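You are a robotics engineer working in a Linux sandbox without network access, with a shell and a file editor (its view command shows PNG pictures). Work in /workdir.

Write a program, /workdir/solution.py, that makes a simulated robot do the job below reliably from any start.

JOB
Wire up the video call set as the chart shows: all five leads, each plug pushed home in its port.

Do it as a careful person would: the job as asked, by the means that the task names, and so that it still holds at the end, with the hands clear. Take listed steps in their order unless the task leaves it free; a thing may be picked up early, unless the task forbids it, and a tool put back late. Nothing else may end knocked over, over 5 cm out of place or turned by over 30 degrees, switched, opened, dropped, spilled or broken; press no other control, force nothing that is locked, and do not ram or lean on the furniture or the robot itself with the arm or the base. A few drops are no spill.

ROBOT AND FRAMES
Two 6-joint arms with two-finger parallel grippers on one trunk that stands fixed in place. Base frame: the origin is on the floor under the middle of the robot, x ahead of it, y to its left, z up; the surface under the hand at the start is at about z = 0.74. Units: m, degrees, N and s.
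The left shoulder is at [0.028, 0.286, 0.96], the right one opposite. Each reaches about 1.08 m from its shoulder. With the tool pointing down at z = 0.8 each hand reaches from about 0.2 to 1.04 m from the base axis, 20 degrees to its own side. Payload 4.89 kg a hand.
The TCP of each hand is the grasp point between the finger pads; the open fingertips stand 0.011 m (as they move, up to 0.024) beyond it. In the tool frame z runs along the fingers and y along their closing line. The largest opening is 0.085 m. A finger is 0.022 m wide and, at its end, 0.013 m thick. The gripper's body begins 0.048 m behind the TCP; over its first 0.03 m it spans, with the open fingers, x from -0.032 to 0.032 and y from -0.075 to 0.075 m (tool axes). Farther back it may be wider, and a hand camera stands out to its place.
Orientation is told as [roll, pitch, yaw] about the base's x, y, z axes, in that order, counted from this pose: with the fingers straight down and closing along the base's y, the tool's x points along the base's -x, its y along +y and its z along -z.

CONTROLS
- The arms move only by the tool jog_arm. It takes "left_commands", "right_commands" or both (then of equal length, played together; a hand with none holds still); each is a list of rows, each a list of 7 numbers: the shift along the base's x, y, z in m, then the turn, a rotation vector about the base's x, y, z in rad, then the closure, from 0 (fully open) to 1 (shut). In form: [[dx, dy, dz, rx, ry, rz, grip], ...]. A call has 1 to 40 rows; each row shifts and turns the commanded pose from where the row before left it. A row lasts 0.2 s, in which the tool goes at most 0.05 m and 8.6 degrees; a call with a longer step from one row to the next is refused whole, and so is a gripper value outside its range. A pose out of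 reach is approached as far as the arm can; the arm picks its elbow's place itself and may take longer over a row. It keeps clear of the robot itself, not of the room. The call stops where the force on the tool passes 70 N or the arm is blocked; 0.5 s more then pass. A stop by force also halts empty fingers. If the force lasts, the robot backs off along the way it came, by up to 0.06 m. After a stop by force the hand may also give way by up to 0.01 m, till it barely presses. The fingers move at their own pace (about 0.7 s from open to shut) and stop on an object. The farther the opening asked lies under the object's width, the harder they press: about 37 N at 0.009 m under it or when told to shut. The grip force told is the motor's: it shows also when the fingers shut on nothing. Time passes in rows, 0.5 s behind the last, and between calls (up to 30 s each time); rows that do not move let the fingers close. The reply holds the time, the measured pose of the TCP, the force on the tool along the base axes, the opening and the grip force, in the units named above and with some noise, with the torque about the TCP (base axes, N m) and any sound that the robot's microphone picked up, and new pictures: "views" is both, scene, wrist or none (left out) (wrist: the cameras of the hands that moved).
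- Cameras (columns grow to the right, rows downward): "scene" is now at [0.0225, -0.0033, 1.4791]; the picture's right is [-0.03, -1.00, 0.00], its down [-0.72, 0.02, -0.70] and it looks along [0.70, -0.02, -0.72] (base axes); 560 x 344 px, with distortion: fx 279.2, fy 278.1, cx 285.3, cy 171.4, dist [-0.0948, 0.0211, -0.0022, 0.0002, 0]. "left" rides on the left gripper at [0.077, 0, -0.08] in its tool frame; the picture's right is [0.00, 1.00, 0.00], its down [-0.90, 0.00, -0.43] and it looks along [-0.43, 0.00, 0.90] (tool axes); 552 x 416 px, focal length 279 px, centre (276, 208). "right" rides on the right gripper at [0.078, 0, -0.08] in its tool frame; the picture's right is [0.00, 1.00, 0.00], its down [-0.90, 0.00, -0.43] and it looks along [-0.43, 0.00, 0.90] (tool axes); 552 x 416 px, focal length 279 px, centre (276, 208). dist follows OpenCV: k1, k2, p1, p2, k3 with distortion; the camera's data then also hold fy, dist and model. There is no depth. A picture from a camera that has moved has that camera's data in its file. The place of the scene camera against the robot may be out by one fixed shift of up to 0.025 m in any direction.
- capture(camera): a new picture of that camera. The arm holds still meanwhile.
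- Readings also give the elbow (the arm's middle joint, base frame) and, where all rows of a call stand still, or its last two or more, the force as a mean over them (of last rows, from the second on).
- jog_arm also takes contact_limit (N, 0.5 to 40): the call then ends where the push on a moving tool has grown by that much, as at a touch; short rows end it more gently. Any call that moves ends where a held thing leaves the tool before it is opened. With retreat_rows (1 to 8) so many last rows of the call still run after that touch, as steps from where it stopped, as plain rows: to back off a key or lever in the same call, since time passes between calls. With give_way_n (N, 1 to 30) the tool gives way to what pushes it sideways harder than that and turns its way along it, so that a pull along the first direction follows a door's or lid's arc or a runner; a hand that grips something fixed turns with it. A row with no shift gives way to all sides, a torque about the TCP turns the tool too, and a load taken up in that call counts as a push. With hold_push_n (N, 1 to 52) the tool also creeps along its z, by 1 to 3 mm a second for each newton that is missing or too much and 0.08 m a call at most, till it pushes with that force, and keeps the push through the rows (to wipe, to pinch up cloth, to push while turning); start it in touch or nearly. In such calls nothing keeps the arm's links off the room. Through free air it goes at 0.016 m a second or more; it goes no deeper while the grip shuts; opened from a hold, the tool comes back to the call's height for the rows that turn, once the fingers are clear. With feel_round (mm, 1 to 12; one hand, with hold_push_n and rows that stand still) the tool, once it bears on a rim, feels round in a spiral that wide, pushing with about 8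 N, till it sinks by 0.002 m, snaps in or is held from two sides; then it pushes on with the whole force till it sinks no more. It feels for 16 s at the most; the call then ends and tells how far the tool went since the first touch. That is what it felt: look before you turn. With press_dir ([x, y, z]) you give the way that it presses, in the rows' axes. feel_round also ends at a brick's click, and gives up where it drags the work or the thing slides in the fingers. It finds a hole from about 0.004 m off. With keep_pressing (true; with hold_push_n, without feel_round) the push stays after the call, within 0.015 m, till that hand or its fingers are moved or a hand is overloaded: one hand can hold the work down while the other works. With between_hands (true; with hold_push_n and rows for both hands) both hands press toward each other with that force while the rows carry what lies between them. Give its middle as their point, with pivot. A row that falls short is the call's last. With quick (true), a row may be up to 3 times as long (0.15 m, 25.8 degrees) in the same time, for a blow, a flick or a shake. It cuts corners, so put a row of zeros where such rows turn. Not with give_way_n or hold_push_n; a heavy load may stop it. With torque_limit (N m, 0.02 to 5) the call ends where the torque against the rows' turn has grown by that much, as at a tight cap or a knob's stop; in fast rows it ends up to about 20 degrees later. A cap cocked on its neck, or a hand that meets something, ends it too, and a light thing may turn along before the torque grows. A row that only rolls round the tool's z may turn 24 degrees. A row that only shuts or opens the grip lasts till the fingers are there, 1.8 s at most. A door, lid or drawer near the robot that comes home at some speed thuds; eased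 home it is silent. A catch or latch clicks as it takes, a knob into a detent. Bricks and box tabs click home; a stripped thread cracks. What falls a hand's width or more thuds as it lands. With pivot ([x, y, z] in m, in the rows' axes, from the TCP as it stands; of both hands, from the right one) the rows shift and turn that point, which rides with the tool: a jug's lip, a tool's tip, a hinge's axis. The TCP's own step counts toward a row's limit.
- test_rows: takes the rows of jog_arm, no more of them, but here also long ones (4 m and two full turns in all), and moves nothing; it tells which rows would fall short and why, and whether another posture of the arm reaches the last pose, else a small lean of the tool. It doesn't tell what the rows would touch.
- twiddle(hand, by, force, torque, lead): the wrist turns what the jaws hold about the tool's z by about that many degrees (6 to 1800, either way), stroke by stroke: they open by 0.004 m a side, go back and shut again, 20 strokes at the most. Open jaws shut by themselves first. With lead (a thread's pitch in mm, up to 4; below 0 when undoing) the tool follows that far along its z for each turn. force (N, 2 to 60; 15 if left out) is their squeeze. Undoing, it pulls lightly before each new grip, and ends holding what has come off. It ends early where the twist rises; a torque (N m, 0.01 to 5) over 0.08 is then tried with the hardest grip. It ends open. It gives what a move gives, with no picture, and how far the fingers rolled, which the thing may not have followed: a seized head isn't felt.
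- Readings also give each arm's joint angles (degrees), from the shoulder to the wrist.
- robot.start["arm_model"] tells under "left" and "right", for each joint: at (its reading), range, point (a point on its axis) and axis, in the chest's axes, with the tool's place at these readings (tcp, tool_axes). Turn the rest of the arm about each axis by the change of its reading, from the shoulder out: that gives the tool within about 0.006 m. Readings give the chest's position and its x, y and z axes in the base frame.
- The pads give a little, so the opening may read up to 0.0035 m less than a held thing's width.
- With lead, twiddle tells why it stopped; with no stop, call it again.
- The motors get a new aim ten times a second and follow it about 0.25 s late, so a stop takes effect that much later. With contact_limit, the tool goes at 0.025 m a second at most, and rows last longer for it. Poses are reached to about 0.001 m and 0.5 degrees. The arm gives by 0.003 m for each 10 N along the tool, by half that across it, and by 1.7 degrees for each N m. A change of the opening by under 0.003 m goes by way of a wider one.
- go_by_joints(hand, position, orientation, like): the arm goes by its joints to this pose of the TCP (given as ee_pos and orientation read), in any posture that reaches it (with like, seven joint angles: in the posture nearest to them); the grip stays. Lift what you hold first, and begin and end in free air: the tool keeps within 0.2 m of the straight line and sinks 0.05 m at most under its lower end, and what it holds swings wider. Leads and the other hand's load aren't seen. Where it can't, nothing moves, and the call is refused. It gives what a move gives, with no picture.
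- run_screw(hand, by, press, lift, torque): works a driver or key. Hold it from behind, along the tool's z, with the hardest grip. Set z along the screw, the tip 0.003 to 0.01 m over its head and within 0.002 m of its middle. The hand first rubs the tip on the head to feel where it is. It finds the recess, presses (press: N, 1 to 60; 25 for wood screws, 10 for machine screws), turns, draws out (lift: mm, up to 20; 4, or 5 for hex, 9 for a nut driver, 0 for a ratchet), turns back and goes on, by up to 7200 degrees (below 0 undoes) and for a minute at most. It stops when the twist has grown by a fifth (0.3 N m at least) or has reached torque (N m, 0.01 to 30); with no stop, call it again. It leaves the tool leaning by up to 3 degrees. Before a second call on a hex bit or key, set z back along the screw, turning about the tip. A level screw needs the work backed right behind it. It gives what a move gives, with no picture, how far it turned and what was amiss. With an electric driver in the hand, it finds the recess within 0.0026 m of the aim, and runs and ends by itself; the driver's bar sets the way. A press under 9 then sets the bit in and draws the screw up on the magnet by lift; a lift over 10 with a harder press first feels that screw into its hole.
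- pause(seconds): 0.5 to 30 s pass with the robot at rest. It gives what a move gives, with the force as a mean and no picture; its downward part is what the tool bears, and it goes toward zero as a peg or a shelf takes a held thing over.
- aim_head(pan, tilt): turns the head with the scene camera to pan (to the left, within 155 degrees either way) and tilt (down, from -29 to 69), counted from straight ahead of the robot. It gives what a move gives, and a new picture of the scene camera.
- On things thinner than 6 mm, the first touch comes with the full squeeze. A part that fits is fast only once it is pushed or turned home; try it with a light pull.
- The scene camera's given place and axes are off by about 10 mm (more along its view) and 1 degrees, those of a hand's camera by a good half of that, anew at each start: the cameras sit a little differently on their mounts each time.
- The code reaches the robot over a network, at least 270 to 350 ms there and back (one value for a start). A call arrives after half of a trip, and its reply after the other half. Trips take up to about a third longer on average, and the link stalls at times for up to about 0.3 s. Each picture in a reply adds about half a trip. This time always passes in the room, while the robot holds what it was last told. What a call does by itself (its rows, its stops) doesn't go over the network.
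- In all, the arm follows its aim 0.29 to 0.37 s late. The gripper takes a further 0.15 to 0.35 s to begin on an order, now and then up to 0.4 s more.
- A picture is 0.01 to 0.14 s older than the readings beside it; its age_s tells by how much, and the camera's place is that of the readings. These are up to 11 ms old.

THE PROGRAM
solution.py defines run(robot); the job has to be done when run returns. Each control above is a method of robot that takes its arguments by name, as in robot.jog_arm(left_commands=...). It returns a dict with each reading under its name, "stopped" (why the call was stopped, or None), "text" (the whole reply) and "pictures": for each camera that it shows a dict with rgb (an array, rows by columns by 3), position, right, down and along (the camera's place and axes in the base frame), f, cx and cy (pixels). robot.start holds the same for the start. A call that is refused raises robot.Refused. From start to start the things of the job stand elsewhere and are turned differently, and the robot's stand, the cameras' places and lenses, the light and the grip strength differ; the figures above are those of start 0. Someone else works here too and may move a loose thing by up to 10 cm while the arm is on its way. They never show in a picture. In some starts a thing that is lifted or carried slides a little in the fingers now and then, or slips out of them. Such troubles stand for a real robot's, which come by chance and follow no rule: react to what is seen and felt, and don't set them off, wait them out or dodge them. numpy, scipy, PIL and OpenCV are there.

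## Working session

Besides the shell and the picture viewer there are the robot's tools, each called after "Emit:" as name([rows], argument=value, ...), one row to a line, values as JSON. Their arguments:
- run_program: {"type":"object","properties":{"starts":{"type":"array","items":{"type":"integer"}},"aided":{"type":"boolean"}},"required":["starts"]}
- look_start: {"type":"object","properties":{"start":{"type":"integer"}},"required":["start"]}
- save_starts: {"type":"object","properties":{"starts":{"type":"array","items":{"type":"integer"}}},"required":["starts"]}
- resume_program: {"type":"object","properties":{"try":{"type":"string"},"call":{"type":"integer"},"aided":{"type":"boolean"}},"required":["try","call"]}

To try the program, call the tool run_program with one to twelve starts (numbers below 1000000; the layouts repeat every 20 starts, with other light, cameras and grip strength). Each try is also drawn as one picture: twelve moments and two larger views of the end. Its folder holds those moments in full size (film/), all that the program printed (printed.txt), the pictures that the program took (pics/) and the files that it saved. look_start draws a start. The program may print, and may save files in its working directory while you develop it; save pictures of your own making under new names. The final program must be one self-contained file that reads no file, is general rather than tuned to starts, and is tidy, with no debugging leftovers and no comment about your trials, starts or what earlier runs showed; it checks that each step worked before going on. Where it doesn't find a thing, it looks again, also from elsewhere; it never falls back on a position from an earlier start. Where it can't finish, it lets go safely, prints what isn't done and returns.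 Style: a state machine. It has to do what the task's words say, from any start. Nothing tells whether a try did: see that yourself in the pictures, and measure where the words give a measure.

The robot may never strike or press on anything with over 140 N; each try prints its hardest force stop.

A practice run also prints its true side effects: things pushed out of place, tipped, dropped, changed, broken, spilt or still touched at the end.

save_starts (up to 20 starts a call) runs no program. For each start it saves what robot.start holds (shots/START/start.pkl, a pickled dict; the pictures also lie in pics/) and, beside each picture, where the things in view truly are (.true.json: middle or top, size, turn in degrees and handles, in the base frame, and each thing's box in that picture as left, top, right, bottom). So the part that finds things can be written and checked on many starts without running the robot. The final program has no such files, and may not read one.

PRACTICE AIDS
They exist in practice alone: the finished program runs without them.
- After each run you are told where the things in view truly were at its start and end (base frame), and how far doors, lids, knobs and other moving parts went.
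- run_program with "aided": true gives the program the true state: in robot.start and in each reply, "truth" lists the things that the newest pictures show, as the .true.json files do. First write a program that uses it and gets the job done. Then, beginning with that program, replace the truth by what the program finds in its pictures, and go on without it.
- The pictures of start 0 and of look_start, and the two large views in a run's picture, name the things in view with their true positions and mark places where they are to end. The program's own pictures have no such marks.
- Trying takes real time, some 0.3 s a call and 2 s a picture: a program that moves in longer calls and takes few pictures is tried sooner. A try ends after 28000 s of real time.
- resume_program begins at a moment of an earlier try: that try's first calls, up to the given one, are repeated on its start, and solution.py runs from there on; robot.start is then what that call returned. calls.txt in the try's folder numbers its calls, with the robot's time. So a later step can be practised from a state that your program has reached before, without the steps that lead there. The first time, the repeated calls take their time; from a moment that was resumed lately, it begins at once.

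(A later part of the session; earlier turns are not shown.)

```bash
cd /workdir && ls && wc -l src/*.py && cat build.sh ed.py && cat src/g_job.py
```

```text
base.py
build.sh
calls.py
dbg.py
dbg.txt
e1.py
e2.py
e3.py
e4.py
e5.py
e6.py
e7.py
ed.py
geo.py
lib.py
lib_prev.py
mont.py
old
pics
rl.py
runs
rv.py
shot.py
shots
solution.py
src
start0
sum.py
sum0.py
t_cal.py
t_col.py
t_drag.py
t_drag2.py
t_false.py
t_find.py
t_find2.py
t_gap.py
t_held.py
t_held0.py
t_hover.py
t_ins.py
t_j.py
t_k.py
t_mic.py
t_miss.py
t_o.py
t_order.py
t_pad.py
t_plan.py
t_plug.py
t_pose.py
t_re.py
t_reg.py
t_room.py
t_settle.py
t_shape.py
t_skew.py
t_sweep.py
t_v.py
t_walk.py
up.py
v
views.pkl
vis.py
x_drag.py
   85 src/a_head.py
  129 src/b_view.py
  185 src/c_row.py
  208 src/d_plug.py
  192 src/e_plan.py
   57 src/f_hand.py
  431 src/g_job.py
 1287 total
#!/bin/sh
cd /workdir; cat src/*.py > lib.py; cat lib.py dbg.py > solution.py
class F:
    def __init__(s,name): s.p='/workdir/src/'+name; s.t=open(s.p).read()
    def rep(s,a,b):
        assert s.t.count(a)==1,(s.t.count(a),a); s.t=s.t.replace(a,b); return s
    def between(s,a,b,new):
        assert s.t.count(a)==1,(s.t.count(a),a); i=s.t.index(a); j=s.t.index(b,i+len(a)) if b else len(s.t); s.t=s.t[:i]+new+s.t[j:]; return s
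    def save(s): open(s.p,'w').write(s.t)


# ---------------------------------------------------------------- the job

MAX_ROUNDS = 60
MAX_PUSHES = 3
TRAVEL_HEIGHT = 0.075
CARRY_HEIGHT = 0.060
PUSH_FORCE = 18.0
HOME_TOLERANCE = 0.0013


class State(Enum):
    SURVEY = auto()
    OVERVIEW = auto()
    INSPECT = auto()
    APPROACH = auto()
    GRASP = auto()
    CARRY = auto()
    INSERT = auto()
    RELEASE = auto()
    SET_DOWN = auto()
    UNPLUG = auto()
    PULL_CLEAR = auto()
    FINAL_CHECK = auto()
    RESEAT = auto()
    FINISH = auto()


class Job:
    """The state machine. Each state has a method of its name, which returns the next state."""

    def __init__(self, robot):
        self.robot = robot
        self.hands = [Hand(robot, "left", 1), Hand(robot, "right", -1)]
        self.row = None
        self.seated, self.loose, self.overviews = set(), {}, {}
        self.last_seen = {index: place for index, (_, place) in enumerate(PORTS)}
        self.tried, self.pushed_again, self.mistaken, self.rounds = {}, Counter(), [], 0
        self.gaps, self.snapped = {}, False
        # The lead in turn, and the plug in work: who takes it where and how, what follows the grasp, and how it then
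        # sits in the tool frame. A plug of another lead is only taken out of the way.
        self.lead = self.hand = self.port = self.plug = self.grip = self.purpose = self.held = None

    def run(self):
        state = State.SURVEY
        while state is not State.FINISH:
            try:
                state = getattr(self, state.name.lower())()
            except self.robot.Refused as refusal:
                print("A call was refused:", refusal)
                self.rounds += MAX_ROUNDS // 4
                state = State.SET_DOWN if self.held and state is not State.SET_DOWN else State.OVERVIEW
        self.finish()

    # ------------------------------------------------------------ moves and looks

    def travel(self, hand, place, tilt, yaw=0.0):
        """Brings the open, empty hand to a place of the row's frame, high enough over all plugs."""
        self.rise(hand)
        return hand.move(self.row.to_base(place), tool_axes(self.row.yaw + yaw, tilt), FULL_OPENING)

    def rise(self, hand):
        missing = self.row.table + TRAVEL_HEIGHT + fingertip(hand.width) - hand.aim[2]
        if missing > 0.012:
            hand.move(hand.aim + UP * missing, step=0.015)

    def take_hand(self, *places):
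        """The hand for work at these places along the row; the other one makes room for it."""
        hand, other = self.hands if sum(places) > 0 else self.hands[::-1]
        if min(abs(self.row.from_base(other.aim)[1] - y) for y in places) < 0.33:
            self.park(other)
        return hand

    def park(self, hand):
        self.travel(hand, (-0.16, 0.40 * hand.side, 0.24), 0.0)

    def look_down(self, hand, x, y):
        """A picture from straight above a place of the row's frame, or as nearly as the boxes and the microphone allow."""
        limit = -0.075 if y > self.row.places()[0] - 0.1 else -0.05
        self.travel(hand, (min(x + 0.059, limit), y, 0.11), -12.0)
        return hand.look()

    def port_gap(self, index):
        """Looks closely at a port, thrice unless all is well: how far its plug stands out, or None if none is in it."""
        y = self.row.places()[index]
        hand, gaps = self.take_hand(y), []
        for aside in (0.0, 0.02, -0.02):
            self.travel(hand, (-0.06, y + aside, 0.085), -5.0)
            gap = find_gap(hand.look(), self.row, index)
            gaps += [] if gap is None else [gap]
            if gaps and np.mean(gaps) < HOME_TOLERANCE:
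                break
        return np.mean(gaps) if gaps else None

    def open_ports(self, name):
        return [index for index in ports_of(name) if index not in self.seated]

    def plugs_in(self, views, name):
        seats = [seat(self.row, index) for index in self.seated]
        found = distinct([plug for view in views for plug in find_plugs(view, name, self.row, seats)])
        return [plug for plug in found if not any(
            plug.name == other.name and np.linalg.norm(plug.position - other.position) < 0.012 for other in self.mistaken)]

    def search(self, name, thorough):
        """The lead's loose plugs; where the overviews miss one, it looks from nearer and from elsewhere."""
        plugs, ports = self.plugs_in(self.overviews.values(), name), self.open_ports(name)
        places = [(x, y + 0.04 * (self.rounds % 3 - 1)) for x in (-0.09, -0.22) for y in np.linspace(-0.31, 0.31, 6)]
        last_seen = np.mean([self.last_seen[index] for index in ports])
        places.sort(key=lambda place: np.hypot(place[0] + 0.1, place[1] - last_seen))
        for x, y in places if thorough else places[:3]:
            if len(plugs) >= len(ports):
                break
            plugs = distinct(plugs + self.plugs_in([self.look_down(self.take_hand(y), x, y)], name))
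        if thorough and len(plugs) < len(ports):
            self.seated |= {index for index in ports if self.port_gap(index) is not None}
        return plugs[:len(self.open_ports(name))]

    def find_loose(self, thorough):
        """The loose plugs under the ports that they are to go to, so that a lead's two ends don't cross."""
        loose = {}
        for name in filter(self.open_ports, KINDS):
            plugs = sorted(self.search(name, thorough), key=lambda plug: -self.row.from_base(plug.position)[1])
            loose.update(zip(self.open_ports(name), plugs))
        self.last_seen.update({index: self.row.from_base(plug.position)[1] for index, plug in loose.items()})
        return loose

    def clutter(self, plug, cables=np.zeros((0, 3))):
        others = [other for other in self.loose.values() if np.linalg.norm(other.position - plug.position) > 0.008]
        return Clutter(self.row, plug, others, self.seated, cables)

    def failures(self, plug):
        """How often this plug was tried where it lies now."""
        return sum(np.linalg.norm(place - plug.position) < 0.018 for place in self.tried.get(plug.name, []))

    def holds_plug(self):
        return -0.002 < self.hand.width - self.plug.size[1] < 0.0015

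    def place_for(self, plug):
        """The tool's pose that puts the held plug where that one is."""
        axes = plug.axes @ self.held.axes.T
        return plug.position - axes @ self.held.position, axes

    def free_place(self, toward=None):
        cables = find_cables(self.overviews[self.hand], self.row, self.plug, (0.002, 0.02))
        if self.plug.name != self.lead:
            cables = np.vstack([cables, final_course(self.row, self.lead)])
        return self.clutter(self.plug, cables).free_place(toward) + UP * self.plug.size[2] / 2

    def lower(self, place, step, leeway=0.0):
        """Lowers the hand, easing off at a touch; returns whether it got within leeway of the place."""
        hand = self.hand
        if hand.move(place, step=step, contact_limit=4.5):
            return True
        hand.move(hand.aim + UP * 1.2 * MM)
        return hand.aim[2] < place[2] + leeway

    def give_up(self):
        self.rise(self.hand)
        return State.OVERVIEW

    def let_go(self):
        """Opens till the fingers are free of whatever they held, and draws back."""
        hand = self.hand
        for _ in range(3):
            hand.move(opening=min(hand.width + 2 * RELEASE_GAP, FULL_OPENING), rest=4)
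            if hand.squeeze < 1.5:
                break
        hand.move(hand.aim - hand.aim_axes[:, 2] * 0.04, step=0.01)
        self.held = None
        return self.give_up()

    def grip_in_port(self):
        """Grips a plug that sits in its port, deep and from wide in case it sags or is askew; returns whether it holds."""
        hand = self.hand = self.take_hand(self.row.places()[self.port])
        plug = self.plug
        grip = Grip(self.row, plug.points(-0.003 * AHEAD), plug.yaw, 15.0, *plug.size[1:])
        place = grip.tcp(PORT_HEIGHT - 0.012)
        hand.move(place - grip.axes[:, 2] * 0.055, grip.axes, grip.width + 0.02, rest=3)
        if not hand.move(place, step=0.004, contact_limit=4):
            return False
        hand.move(opening=0.0, rest=4)
        self.held = Plug(plug.name, (plug.position - hand.aim) @ hand.aim_axes * [1, 0, 1], hand.aim_axes.T @ plug.axes)
        return self.holds_plug()

    # ------------------------------------------------------------ states

    def survey(self):
        """Finds the row of boxes, and measures it and the cameras' mounts from several sides."""
        for x, z in ((0.55, 1.0), (0.48, 1.05), (0.60, 1.05)):
            views = []
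            for hand in self.hands:
                hand.move(np.array([x, 0.2 * hand.side, z]), tool_axes(0.0, 22.0), FULL_OPENING)
                views.append(hand.look())
                place_camera(views[-1])
            row, strips = find_row(views)
            if strips < 4.0 or len(adjust(row, views, 0.015)) < 5:
                continue
            self.row = row
            for hand in self.hands:
                for yaw, tilt, (back, y, height) in ((0, 0, (0.11, 0.17, 0.17)), (25, 30, (0.10, 0.14, 0.09)), (0, 15, (0.07, 0.17, 0.06))):
                    self.travel(hand, (-back, y * hand.side, height), tilt, yaw * hand.side)
                    views.append(hand.look())
                self.park(hand)
            adjust(row, views, 0.004)
            misses = adjust(row, views, 0.002)
            if len(misses) >= 20 and np.median(abs(misses)) < 0.8:
                return State.OVERVIEW
        self.row = None
        return State.FINISH

    def overview(self):
        """Checks that the seated plugs are still in, finds the loose ones and picks the next."""
        self.rounds += 1
        if self.rounds > MAX_ROUNDS or self.row is None:
            return State.FINISH
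        for hand in sorted(self.hands, key=lambda hand: hand is not self.hand):
            self.travel(hand, (-0.10, 0.19 * hand.side, 0.235), -5.0)
            self.overviews[hand] = hand.look()
        for index in sorted(self.seated):
            in_view = max(min(seat(self.row, index).fill(view)) for view in self.overviews.values())
            if in_view < 0.3 and self.port_gap(index) is None:
                self.seated.remove(index)
        if len(self.seated) == len(PORTS):
            return State.FINAL_CHECK
        loose = self.loose = self.find_loose(False) or self.find_loose(True)
        if not loose:
            self.rounds, self.mistaken = self.rounds + 5, []
            return State.OVERVIEW
        order = lead_order(self.row, loose, self.seated)
        port = min(loose, key=lambda index: 7 * order.index(loose[index].name) + self.failures(loose[index])
                   + 3.5 * approaches_partner(self.row, loose, index))
        self.lead = loose[port].name
        in_way = [index for index, plug in loose.items() if plug.name != self.lead and self.failures(plug) < 5
                  and any(lies_before(self.row, plug, other) for other in self.open_ports(self.lead))]
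        self.port = in_way[0] if in_way else port
        return State.INSPECT

    def inspect(self):
        """Looks at the plug from above and plans the grip: for the port if there is room, else to bring it into the open."""
        sought = self.loose[self.port]
        x, y, _ = self.row.from_base(sought.position)
        self.hand = self.take_hand(y, self.row.places()[self.port])
        view = self.look_down(self.hand, x, y)
        fits = self.plugs_in([view], sought.name) + [locate(sought, view, self.row)]
        self.plug = max(fits, key=lambda plug: plug.quality * (np.linalg.norm(plug.position - sought.position) < 0.015))
        is_clear = self.plug.quality >= 0.45
        plug = self.loose[self.port] = self.plug if is_clear else sought
        over = sorted((index for index in self.seated if lies_before(self.row, plug, index)),
                      key=lambda index: abs(self.row.places()[index] - y))
        attempt = self.failures(plug)
        self.tried.setdefault(plug.name, []).append(plug.position)
        plans = [(State.UNPLUG, over if attempt < 2 else [], False)]
        if is_clear:
            clutter = self.clutter(plug, find_cables(view, self.row, plug, (0.002, 0.017, 0.032)))
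            to_port = clutter.port_grips(self.port) if plug.name == self.lead else []
            to_shift, on_cable = clutter.shift_grips(), clutter.cable_grips(view)
            plans = [(State.CARRY, to_port, False), (State.CARRY, to_port, True), (State.SET_DOWN, to_shift, False),
                     (State.UNPLUG, over, False), (State.SET_DOWN, to_shift, True), (State.PULL_CLEAR, on_cable, False),
                     (State.SET_DOWN, to_shift[::-1], True), (State.PULL_CLEAR, on_cable[3:], True)]
        plans = [plan for plan in plans if plan[1]]
        if not plans:
            self.mistaken.append(sought)
            return State.OVERVIEW
        self.purpose, grips, wary = plans[attempt % len(plans)]
        if self.purpose is State.UNPLUG:
            self.port = over[0]
            return State.UNPLUG
        if self.purpose is State.PULL_CLEAR:
            self.grip = grips[0]
            clutter.plan_entry(self.grip, clutter.cables)
        else:
            self.grip = clutter.best(grips, wary)
        return State.APPROACH

    def approach(self):
        """Brings the open fingers to just above their place, pushing cables aside, and checks that the plug has stayed."""
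        hand, grip, plug = self.hand, self.grip, self.plug
        entry, opening = (np.zeros(3), grip.opening) if grip.entry is None else (grip.entry, 0.002)
        hand.move(grip.tcp(TRAVEL_HEIGHT) + entry, grip.axes, opening, rest=3)
        arrived = hand.is_at(grip.tcp(TRAVEL_HEIGHT) + entry, grip.axes) and self.lower(grip.tcp(grip.hover) + entry, 0.005, 0.003)
        if arrived and grip.entry is not None:
            arrived = hand.move(grip.tcp(grip.hover), step=0.004, contact_limit=5) and hand.move(opening=grip.opening, rest=3)
        if arrived and self.purpose is not State.PULL_CLEAR:
            view = hand.look()
            seen = fit_plug(plug, view, ON_TABLE)
            along, across, _ = (seen.position - plug.position) @ plug.axes * (seen.quality > 0.6)
            arrived = seen.fill(view)[0] > 0.25 and abs(along) < 0.005 and abs(across) < 0.006
            if arrived and abs(across) > 0.002:
                grip.point = grip.point + across * heading(plug.yaw + 90.0)
                hand.move(grip.tcp(grip.hover), contact_limit=5)
        return State.GRASP if arrived else self.give_up()

    def grasp(self):
        """Lowers and shuts the fingers, checks what they hold, and brings it out from under whatever hangs over it."""
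        hand, grip, plug = self.hand, self.grip, self.plug
        if not self.lower(grip.tcp(), 0.003, grip.height - grip.clearance - 0.003):
            return self.give_up()
        hand.move(opening=0.0, rest=4)
        lying = turn("z", grip.yaw + 180.0 * (abs(wrapped(plug.yaw - grip.yaw)) > 90.0))
        middle = np.r_[plug.position[:2], self.row.table + plug.size[2] / 2]
        self.held = Plug(plug.name, (middle - hand.aim) @ hand.aim_axes * [1, 0, 1], hand.aim_axes.T @ lying)
        if hand.width < 0.0015 or hand.width > grip.width + 0.0015:
            return self.let_go()
        if grip.exits:
            hand.move(hand.aim + UP * 0.007, step=0.004)
        for step in grip.exits:
            hand.move(hand.aim + step, step=0.005, contact_limit=4)
        return State.SET_DOWN if self.purpose is State.CARRY and not self.holds_plug() else self.purpose

    def carry(self):
        """Lifts the plug and brings it before its port."""
        hand, ahead = self.hand, heading(self.row.yaw)
        home, axes = self.place_for(seat(self.row, self.port))
        before = home - ahead * self.plug.kind.tip
        height = home[2] + CARRY_HEIGHT - PORT_HEIGHT
        for place, turned in ((np.r_[hand.aim[:2], height], None), (np.r_[(before - 0.025 * ahead)[:2], height], axes),
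                              (before - 0.008 * ahead, axes)):
            if not (hand.move(place, turned, step=0.01, contact_limit=4) and self.holds_plug()):
                return State.SET_DOWN
        return State.INSERT

    def is_latched(self, home):
        """Whether the plug has snapped in, or else is all the way in and withstands a light pull."""
        hand, ahead = self.hand, heading(self.row.yaw)
        self.snapped = "snap" in hand.text
        if (hand.position - home) @ ahead < -0.005:
            return False
        if self.snapped:
            return True
        for _ in range(14):
            hand.move(hand.aim - ahead * (0.6 * MM + 0.15 * MM * max(-hand.force @ ahead, 0.0)), rest=3)
            if hand.force @ ahead > 3.5:
                hand.move(hand.aim + ahead * 0.002)
                return True
            if (hand.position - home) @ ahead < -0.007:
                break
        return False

    def insert(self):
        """Pushes the plug home; if its tip meets the box's front instead, feels round for the port."""
        hand, ahead = self.hand, heading(self.row.yaw)
        home, _ = self.place_for(seat(self.row, self.port))
        hand.move(home + ahead * 0.008, step=0.002, rest=0, contact_limit=PUSH_FORCE)
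        if self.is_latched(home):
            return State.RELEASE
        if self.holds_plug():
            hand.move(hand.aim - ahead * 0.002)
            hand.move(rest=2, feel_round=5, hold_push_n=PUSH_FORCE, press_dir=ahead.tolist())
            if self.is_latched(home):
                return State.RELEASE
        self.seated.discard(self.port)
        hand.move(home - ahead * (self.plug.kind.tip + 0.025), step=0.004, contact_limit=12)
        return State.SET_DOWN

    def release(self):
        """Lets go of the plug in its port. One that went in without a snap may only be jammed, so it is pushed again."""
        is_unsure = not self.snapped and self.port not in self.seated
        self.seated.add(self.port)
        self.loose.pop(self.port, None)
        self.plug = seat(self.row, self.port)
        self.let_go()
        return State.RESEAT if is_unsure else State.OVERVIEW

    def set_down(self):
        """Lays the plug on a free spot, heading for the boxes as nearly as the wrist allows, to be gripped anew."""
        hand, row = self.hand, self.row
        if hand.width < 0.002:
            return self.let_go()
        reversal = 0.0 if self.held.axes[0, 0] < 0 else np.copysign(180.0 - MAX_YAW, self.plug.yaw)
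        place, axes = self.place_for(Plug(self.plug.name, self.free_place(), turn("z", row.yaw + reversal)))
        above = np.r_[place[:2], place[2] + 0.06]
        hand.move(np.r_[hand.aim[:2], above[2]], step=0.01, contact_limit=5)
        hand.move(above, axes, step=0.01, contact_limit=5)
        self.lower(np.r_[hand.aim[:2], place[2]], 0.005)
        return self.let_go()

    def unplug(self):
        """Takes out a plug that hems in a loose one, to lay it aside till that one is gone."""
        self.plug = seat(self.row, self.port)
        if not self.grip_in_port():
            return self.let_go()
        way = -heading(self.row.yaw) * (self.plug.kind.tip + 0.012)
        if not self.hand.move(self.hand.aim + way, step=0.002, contact_limit=PUSH_FORCE):
            return self.let_go()
        self.seated.remove(self.port)
        return State.SET_DOWN

    def pull_clear(self):
        """Draws a hemmed-in plug into the open by its cable."""
        hand = self.hand
        way = (self.free_place((self.grip.point - self.plug.position) * [1, 1, 0]) - self.plug.position) * [1, 1, 0]
        hand.move(hand.aim + UP * 0.005, step=0.0025)
        start = hand.aim
        if not (hand.move(start + 0.3 * way, step=0.001, contact_limit=2.5) and hand.move(start + way, step=0.002, contact_limit=2.5)):
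            hand.move(hand.aim - 0.02 * way / np.linalg.norm(way), step=0.004)
        return self.let_go()

    def final_check(self):
        """Looks closely at every port."""
        for index in range(len(PORTS)):
            gap = self.gaps[index] = self.port_gap(index)
            if gap is None:
                self.seated.remove(index)
                return State.OVERVIEW
            if gap > HOME_TOLERANCE and self.pushed_again[index] < MAX_PUSHES:
                self.pushed_again[index] += 1
                self.port, self.plug = index, seat(self.row, index).moved(np.r_[-gap, np.zeros(5)])
                return State.RESEAT
        return State.FINISH

    def reseat(self):
        """Grips a plug that may not be home in its port, to push it again."""
        self.lead = self.plug.name
        return State.INSERT if self.grip_in_port() else self.let_go()

    def finish(self):
        """Takes the hands away and tells what isn't done."""
        if self.row is None:
            print("Not done: the row of boxes was not found, so no lead is plugged in.")
            return
        for hand in self.hands:
            self.park(hand)
        faults = [f"port {index + 1} has no {name} plug" if index not in self.seated else f"the plug of port {index + 1} stands out"
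                  for index, (name, _) in enumerate(PORTS)
                  if index not in self.seated or (self.gaps.get(index) or 0.0) > HOME_TOLERANCE]
        print("Not done (ports counted from the left): " + ", ".join(faults) if faults else "All five leads are plugged in.")


def run(robot):
    Job(robot).run()
```

```bash
cd /workdir && cat src/e_plan.py src/f_hand.py t_re.py
```

```text
# ---------------------------------------------------------------- which plug next

def ports_of(name):
    return [index for index, (colour, _) in enumerate(PORTS) if colour == name]


def final_course(row, name):
    """About how the lead's cable will run over the table once both its plugs are in."""
    left, right = row.places()[ports_of(name)]
    angles = np.linspace(0.0, np.pi, 80)
    return row.to_base(np.c_[-LOOP_DEPTH * np.sin(angles), right + (left - right) * ramp(np.sin(np.pi / 2 * np.cos(angles)), -1, 1), 0 * angles])


def lies_before(row, plug, index):
    """Whether the loose plug lies so near that port that a plug in it leaves the fingers no room."""
    x, y, _ = row.from_base(plug.position)
    return np.hypot(min(x + 0.033, 0.0), y - row.places()[index]) < 0.048


def lead_order(row, loose, seated):
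    """The leads with loose plugs, in the order in which they cover each other least. One that is half plugged in
    comes first, since its free end is dragged about when a lead under it is moved."""
    def covering(first, later):
        plugs = [plug for plug in loose.values() if plug.name == later]
        distances = cdist([plug.position[:2] for plug in plugs], final_course(row, first)[:, :2]).min(axis=1)
        return np.exp(-(distances / 0.028) ** 2).sum() + 2 * sum(lies_before(row, plug, index) for plug in plugs for index in ports_of(first))

    names = list(dict.fromkeys(plug.name for plug in loose.values()))
    costs = {pair: covering(*pair) for pair in permutations(names, 2)}
    order = min(permutations(names), key=lambda order: sum(costs[pair] for pair in combinations(order, 2)))
    return sorted(order, key=lambda name: seated.isdisjoint(ports_of(name)))


def approaches_partner(row, loose, index):
    """Whether, of a lead's two loose plugs, this one would be carried more toward the other, and so push it about."""
    left, right = ports_of(PORTS[index][0])
    if left not in loose or right not in loose:
        return False
    way = sum(row.places()[port] - row.from_base(loose[port].position)[1] for port in (left, right))
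    return index == (right if way > 0 else left)


# ---------------------------------------------------------------- how to grip it

MAX_YAW = 115.0
DEEP, SHALLOW = 0.001, 0.0045
FINGER_GAP = 0.004
RELEASE_GAP = 0.006


class Grip:
    """A place for the fingers on a thing that lies on the table. With an entry, they come down shut at that offset,
    slip in sideways and only then open; the exits are the steps that bring the thing out from under others."""

    def __init__(self, row, point, yaw, tilt, width, height):
        self.row, self.yaw, self.tilt, self.width, self.height = row, yaw, tilt, width, height
        self.axes = tool_axes(yaw, tilt)
        self.point = np.r_[point[:2], row.table + PAD_HALF_WIDTH * abs(np.sin(np.radians(tilt)))]
        self.opening = width + 2 * FINGER_GAP
        self.clearance, self.entry, self.exits = DEEP, None, []

    def lost_depth(self, plug):
        """How much higher than at its lowest corner the fingertips' slanting edge is where the plug's body begins."""
        behind = (plug.position - self.point) @ heading(self.yaw) + PAD_HALF_WIDTH - plug.size[0] / 2
        return max(behind, 0.0) * np.tan(np.radians(self.tilt))

    def tip(self, clearance=None):
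        """The middle of the fingertips when their lowest corner is that high over the table."""
        return self.point + UP * (self.clearance if clearance is None else clearance)

    def tcp(self, clearance=None):
        return self.tip(clearance) - self.axes[:, 2] * fingertip(self.width)

    @property
    def hover(self):
        return self.height + 1.2 * MM


def hand_gap(points, tip, axes, opening):
    """About how far the nearest of the points stays outside the gripper, the space between its fingers and its camera."""
    local = (points - tip) @ axes
    depth, half = -local[:, 2], opening / 2
    across = np.interp(depth, (0.035, 0.038, 0.069, 0.072), (PAD_HALF_WIDTH, 0.020, 0.020, 0.038))
    along = np.interp(depth, (0.0, 0.010, 0.048, 0.072), (half + 0.008, half + 0.013, half + 0.033, 0.075))
    gaps = np.maximum(np.maximum(abs(local[:, 0]) - across, abs(local[:, 1]) - along), -depth)
    return min(gaps.min(), np.linalg.norm(local - [0.078, 0.0, -0.11], axis=1).min() - 0.04)


def is_crossed(cables, point, yaw, opening):
    """Whether a cable lies where fingers with that heading and opening come down."""
    x, y, _ = ((cables - point) @ turn("z", yaw)).T
    return np.sum((abs(x) < PAD_HALF_WIDTH + 3 * MM) & (abs(y) < opening / 2 + 0.009)) > 2


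class Clutter:
    """What stands round a loose plug: the boxes, the other plugs and the start of the seated ones' cables, bent away
    as far as is harmless, as solid points; and the cables that may be pushed aside."""

    def __init__(self, row, plug, others, seated, cables):
        self.row, self.plug, self.cables = row, plug, cables
        self.overhead = np.vstack([row.port(0)] + [part for index in seated for part in seat(row, index).parts()])
        self.fixed = np.vstack([row.solid(), self.overhead])
        sides = {index: np.sign(row.places()[index] - row.from_base(plug.position)[1]) for index in seated}
        bent = [seat(row, index).points(np.linspace((-0.025, 0.0, 0.0), (-0.060, 0.022 * side, -0.004), 8)) for index, side in sides.items()]
        solid = np.vstack([self.fixed] + bent + [part for other in others for part in other.parts()])
        distance = np.linalg.norm((solid - plug.position)[:, :2], axis=1)
        self.solid = solid[distance < distance.min() + 0.25]
        x, y, _ = ((cables - plug.position) @ plug.axes).T
        self.is_covered = np.sum((x > -plug.size[0] / 2) & (x < plug.size[0] / 2 + plug.kind.tip + 0.006)
                                 & (abs(y) < plug.size[1] / 2 + 3 * MM)) > 2

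    def has_room(self, grip):
        return abs(grip.yaw) <= MAX_YAW and all(
            hand_gap(self.solid, grip.tip(clearance), grip.axes, grip.opening) > MM for clearance in (DEEP, 0.025, 0.06))

    def suits_port(self, grip, index):
        """Whether the hand, holding the plug like this, can push it home and open there."""
        home = seat(self.row, index)
        change = turn("z", home.yaw - self.plug.yaw)
        tip = home.position + change @ (grip.tip() - self.plug.position)
        return hand_gap(self.fixed, tip, change @ grip.axes, grip.width + 2 * RELEASE_GAP) > 1.5 * MM

    def plan_entry(self, grip, cables):
        """Finds the nearest offset at which shut fingers can come down free of cables, to push them off from there."""
        grip.entry = np.zeros(3)
        for offset in sorted(box_points((-0.06, -0.06, 0.0), (0.06, 0.06, 0.0), 0.004), key=np.linalg.norm):
            if not is_crossed(cables, grip.point + offset, grip.yaw, 0.006):
                path = [grip.tip(grip.hover) + share * offset for share in (0.25, 0.5, 0.75, 1.0)]
                path += [grip.tip(clearance) + offset for clearance in (0.035, 0.06)]
                if all(hand_gap(self.solid, tip, grip.axes, 0.002) > MM for tip in path):
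                    grip.entry = offset
                    return

    def best(self, grips, wary):
        """The first grip that is free of cables, else the most upright one, made shallow so as to stay above them."""
        if not grips:
            return None
        free = [grip for grip in grips if not is_crossed(self.cables, grip.point, grip.yaw, grip.opening)]
        body = np.vstack(self.plug.parts())
        if free and not (wary or self.is_covered):
            grip = free[0]
        else:
            grip = min(grips, key=lambda grip: grip.tilt)
            if grip.width > 2 * SLEEVE_RADIUS:
                grip.clearance = max(SHALLOW - grip.lost_depth(self.plug), DEEP)
            self.plan_entry(grip, np.vstack([self.cables, body]) if wary or self.is_covered else self.cables)
            grip.exits.append(grip.entry)
            body = body + grip.entry
        if cdist(body[:, :2], self.overhead[:, :2]).min() < 0.005:
            grip.exits.append(-heading(self.row.yaw) * (self.row.from_base(body)[:, 0].max() + 0.045))
        return grip

    def body_grips(self, reversals, tilts, shifts):
        plug = self.plug
        grips = [Grip(self.row, plug.points(AHEAD * shift), wrapped(plug.yaw + reversal), tilt, *plug.size[1:])
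                 for reversal in reversals for tilt in tilts for shift in shifts]
        return [grip for grip in grips if grip.lost_depth(plug) < 0.0055 and self.has_room(grip)]

    def port_grips(self, index):
        """The grips with which the plug can be taken straight to its port."""
        return [grip for grip in self.body_grips((0,), (15, 8, 22, 28), (-0.002, 0.0, -0.005)) if self.suits_port(grip, index)]

    def shift_grips(self):
        """The grips with which it can at least be laid elsewhere: on its body, or else on its sleeve."""
        plug = self.plug
        behind = plug.points(-AHEAD * (plug.size[0] / 2 + PAD_HALF_WIDTH + 3 * MM))
        on_sleeve = [Grip(self.row, behind, wrapped(plug.yaw + reversal), 0.0, 2 * SLEEVE_RADIUS, plug.size[2]) for reversal in (0, 180)]
        return self.body_grips((0, 180), (0, 15, 28), (0.0, -0.006, 0.006, -0.012, -0.018)) + list(filter(self.has_room, on_sleeve))

    def cable_grips(self, view):
        """Grips along the plug's cable, first those with no other cable beside them."""
        free, crowded = [], []
        for point, yaw in list(trace_cable(view, self.row, self.plug))[3::2]:
            grip = Grip(self.row, point, (yaw + 90.0) % 180.0 - 90.0, 0.0, CABLE_WIDTH, 2 * CABLE_WIDTH)
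            grip.clearance = 0.0
            if self.has_room(grip):
                beside = self.cables[abs((self.cables - point) @ heading(yaw + 90.0)) > 0.006]
                (crowded if is_crossed(beside, point, yaw, grip.opening) else free).append(grip)
        return free + crowded

    def free_place(self, toward=None):
        """A place near by, in about that direction, where the plug would lie clear of everything."""
        y = self.row.from_base(self.plug.position)[1]
        places = self.row.to_base(box_points((-0.20, np.clip(y - 0.08, -0.35, 0.25), 0.0), (-0.105, np.clip(y + 0.08, -0.27, 0.33), 0.0), 0.005))
        ways = (places - self.plug.position) * [1, 1, 0]
        score = np.minimum(cdist(places[:, :2], np.vstack([self.cables, self.solid])[:, :2]).min(axis=1), 0.032)
        score -= 0.12 * np.linalg.norm(ways, axis=1)
        if toward is not None:
            score -= ways @ toward / np.linalg.norm(toward) < np.maximum(0.5 * np.linalg.norm(ways, axis=1), 0.03)
        return places[np.argmax(score)]


# ---------------------------------------------------------------- the hands

class Hand:
    """One arm: its readings, the pose that it was last told to hold, and its camera."""

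    def __init__(self, robot, name, side):
        self.robot, self.name, self.side = robot, name, side
        self.read(robot.start)
        self.aim, self.aim_axes = self.position, self.axes
        self.grip = 0.0
        self.camera = Camera(robot.capture(camera=name)["pictures"][name], self.position, self.axes)

    def read(self, reply):
        self.position = np.array(reply[self.name + "_ee_pos"], float)
        self.axes = turn("xyz", reply[self.name + "_orientation"]) @ TOOL_DOWN
        self.force = np.array(reply.get(self.name + "_mean force", reply[self.name + "_contact_force"]), float)
        self.width = float(reply[self.name + "_gripper_width"])
        self.squeeze = float(reply[self.name + "_finger_force"])
        self.stopped, self.text = reply["stopped"], reply["text"]

    def jog(self, rows, **options):
        """Plays the rows, and keeps the aim in step with the arm."""
        rows = [[float(value) for value in row] for row in rows]
        self.read(self.robot.jog_arm(**{self.name + "_commands": rows}, **options))
        for row in rows:
            self.aim, self.aim_axes = self.aim + row[:3], rotation(row[3:6]) @ self.aim_axes
        miss, twist = self.position - self.aim, rotation_vector(self.axes @ self.aim_axes.T)
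        share = 0.0
        if self.stopped or "hold_push_n" in options:
            share = 1.0
        elif np.linalg.norm(self.force) < 2.5:
            share = 1.0 if np.linalg.norm(miss) > 7 * MM or np.linalg.norm(twist) > 0.025 else 0.25
        self.aim, self.aim_axes = self.aim + share * miss, rotation(share * twist) @ self.aim_axes

    def move(self, position=None, axes=None, opening=None, step=0.035, rest=1, **options):
        """Goes straight to a pose; returns whether the call ran to its end."""
        if opening is not None:
            self.grip = 1.0 - opening / FULL_OPENING
        shift = np.zeros(3) if position is None else position - self.aim
        twist = np.zeros(3) if axes is None else rotation_vector(axes @ self.aim_axes.T)
        count = int(np.ceil(max(np.linalg.norm(shift) / step, np.linalg.norm(twist) / 0.12, 1)))
        rows = [[*shift / count, *twist / count, self.grip]] * count + [[0.0] * 6 + [self.grip]] * rest
        for first in range(0, len(rows), 40):
            self.jog(rows[first:first + 40], **options)
            if self.stopped:
                return False
        return True

    def is_at(self, position, axes):
        return np.linalg.norm(self.position - position) < 0.008 and np.linalg.norm(rotation_vector(self.axes @ axes.T)) < 0.04

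    def look(self):
        rgb = self.robot.capture(camera=self.name)["pictures"][self.name]["rgb"]
        opening = FULL_OPENING if self.grip == 0.0 else self.width
        return View(self.camera, rgb, (self.aim + self.position) / 2, self.axes, opening)
from rv import *
import time,re,glob
def refind(guess, view):
    changes=[np.r_[along,across,0,0,0,angle] for along in (-0.006,0,0.006) for across in np.arange(-0.018,0.019,0.003) for angle in (-0.5,-0.25,0,0.25,0.5)]
    best=max((guess.moved(c) for c in changes),key=lambda p:p.likeness(view))
    return fit_plug(best,view,ON_TABLE)
ims=[]
for s,n in [(20,70),(20,85),(20,147),(20,314),(20,334),(30,106),(30,121),(21,157),(31,34),(24,222),(20,162),(20,185),(30,147),(30,169),(29,69),(23,31)]:
    get=load('019_start%d'%s); v=get(n); p=v.loose[v.rec['port']]; t=time.time(); q=refind(p,v); t=time.time()-t
    d=(q.position-p.position)@p.axes*1e3
    print(s,v.n,d,'yaw %.0f'%wrapped(q.yaw-p.yaw),'q %.2f'%q.quality,'fill %.2f'%q.fill(v)[0],'like %.2f'%q.likeness(v),'%.1fs'%t)
    ims.append(tile(v,[p,q],v.project(p.position),r=70,z=2,label='%d %d'%(s,v.n)))
sheet(ims,6)
```

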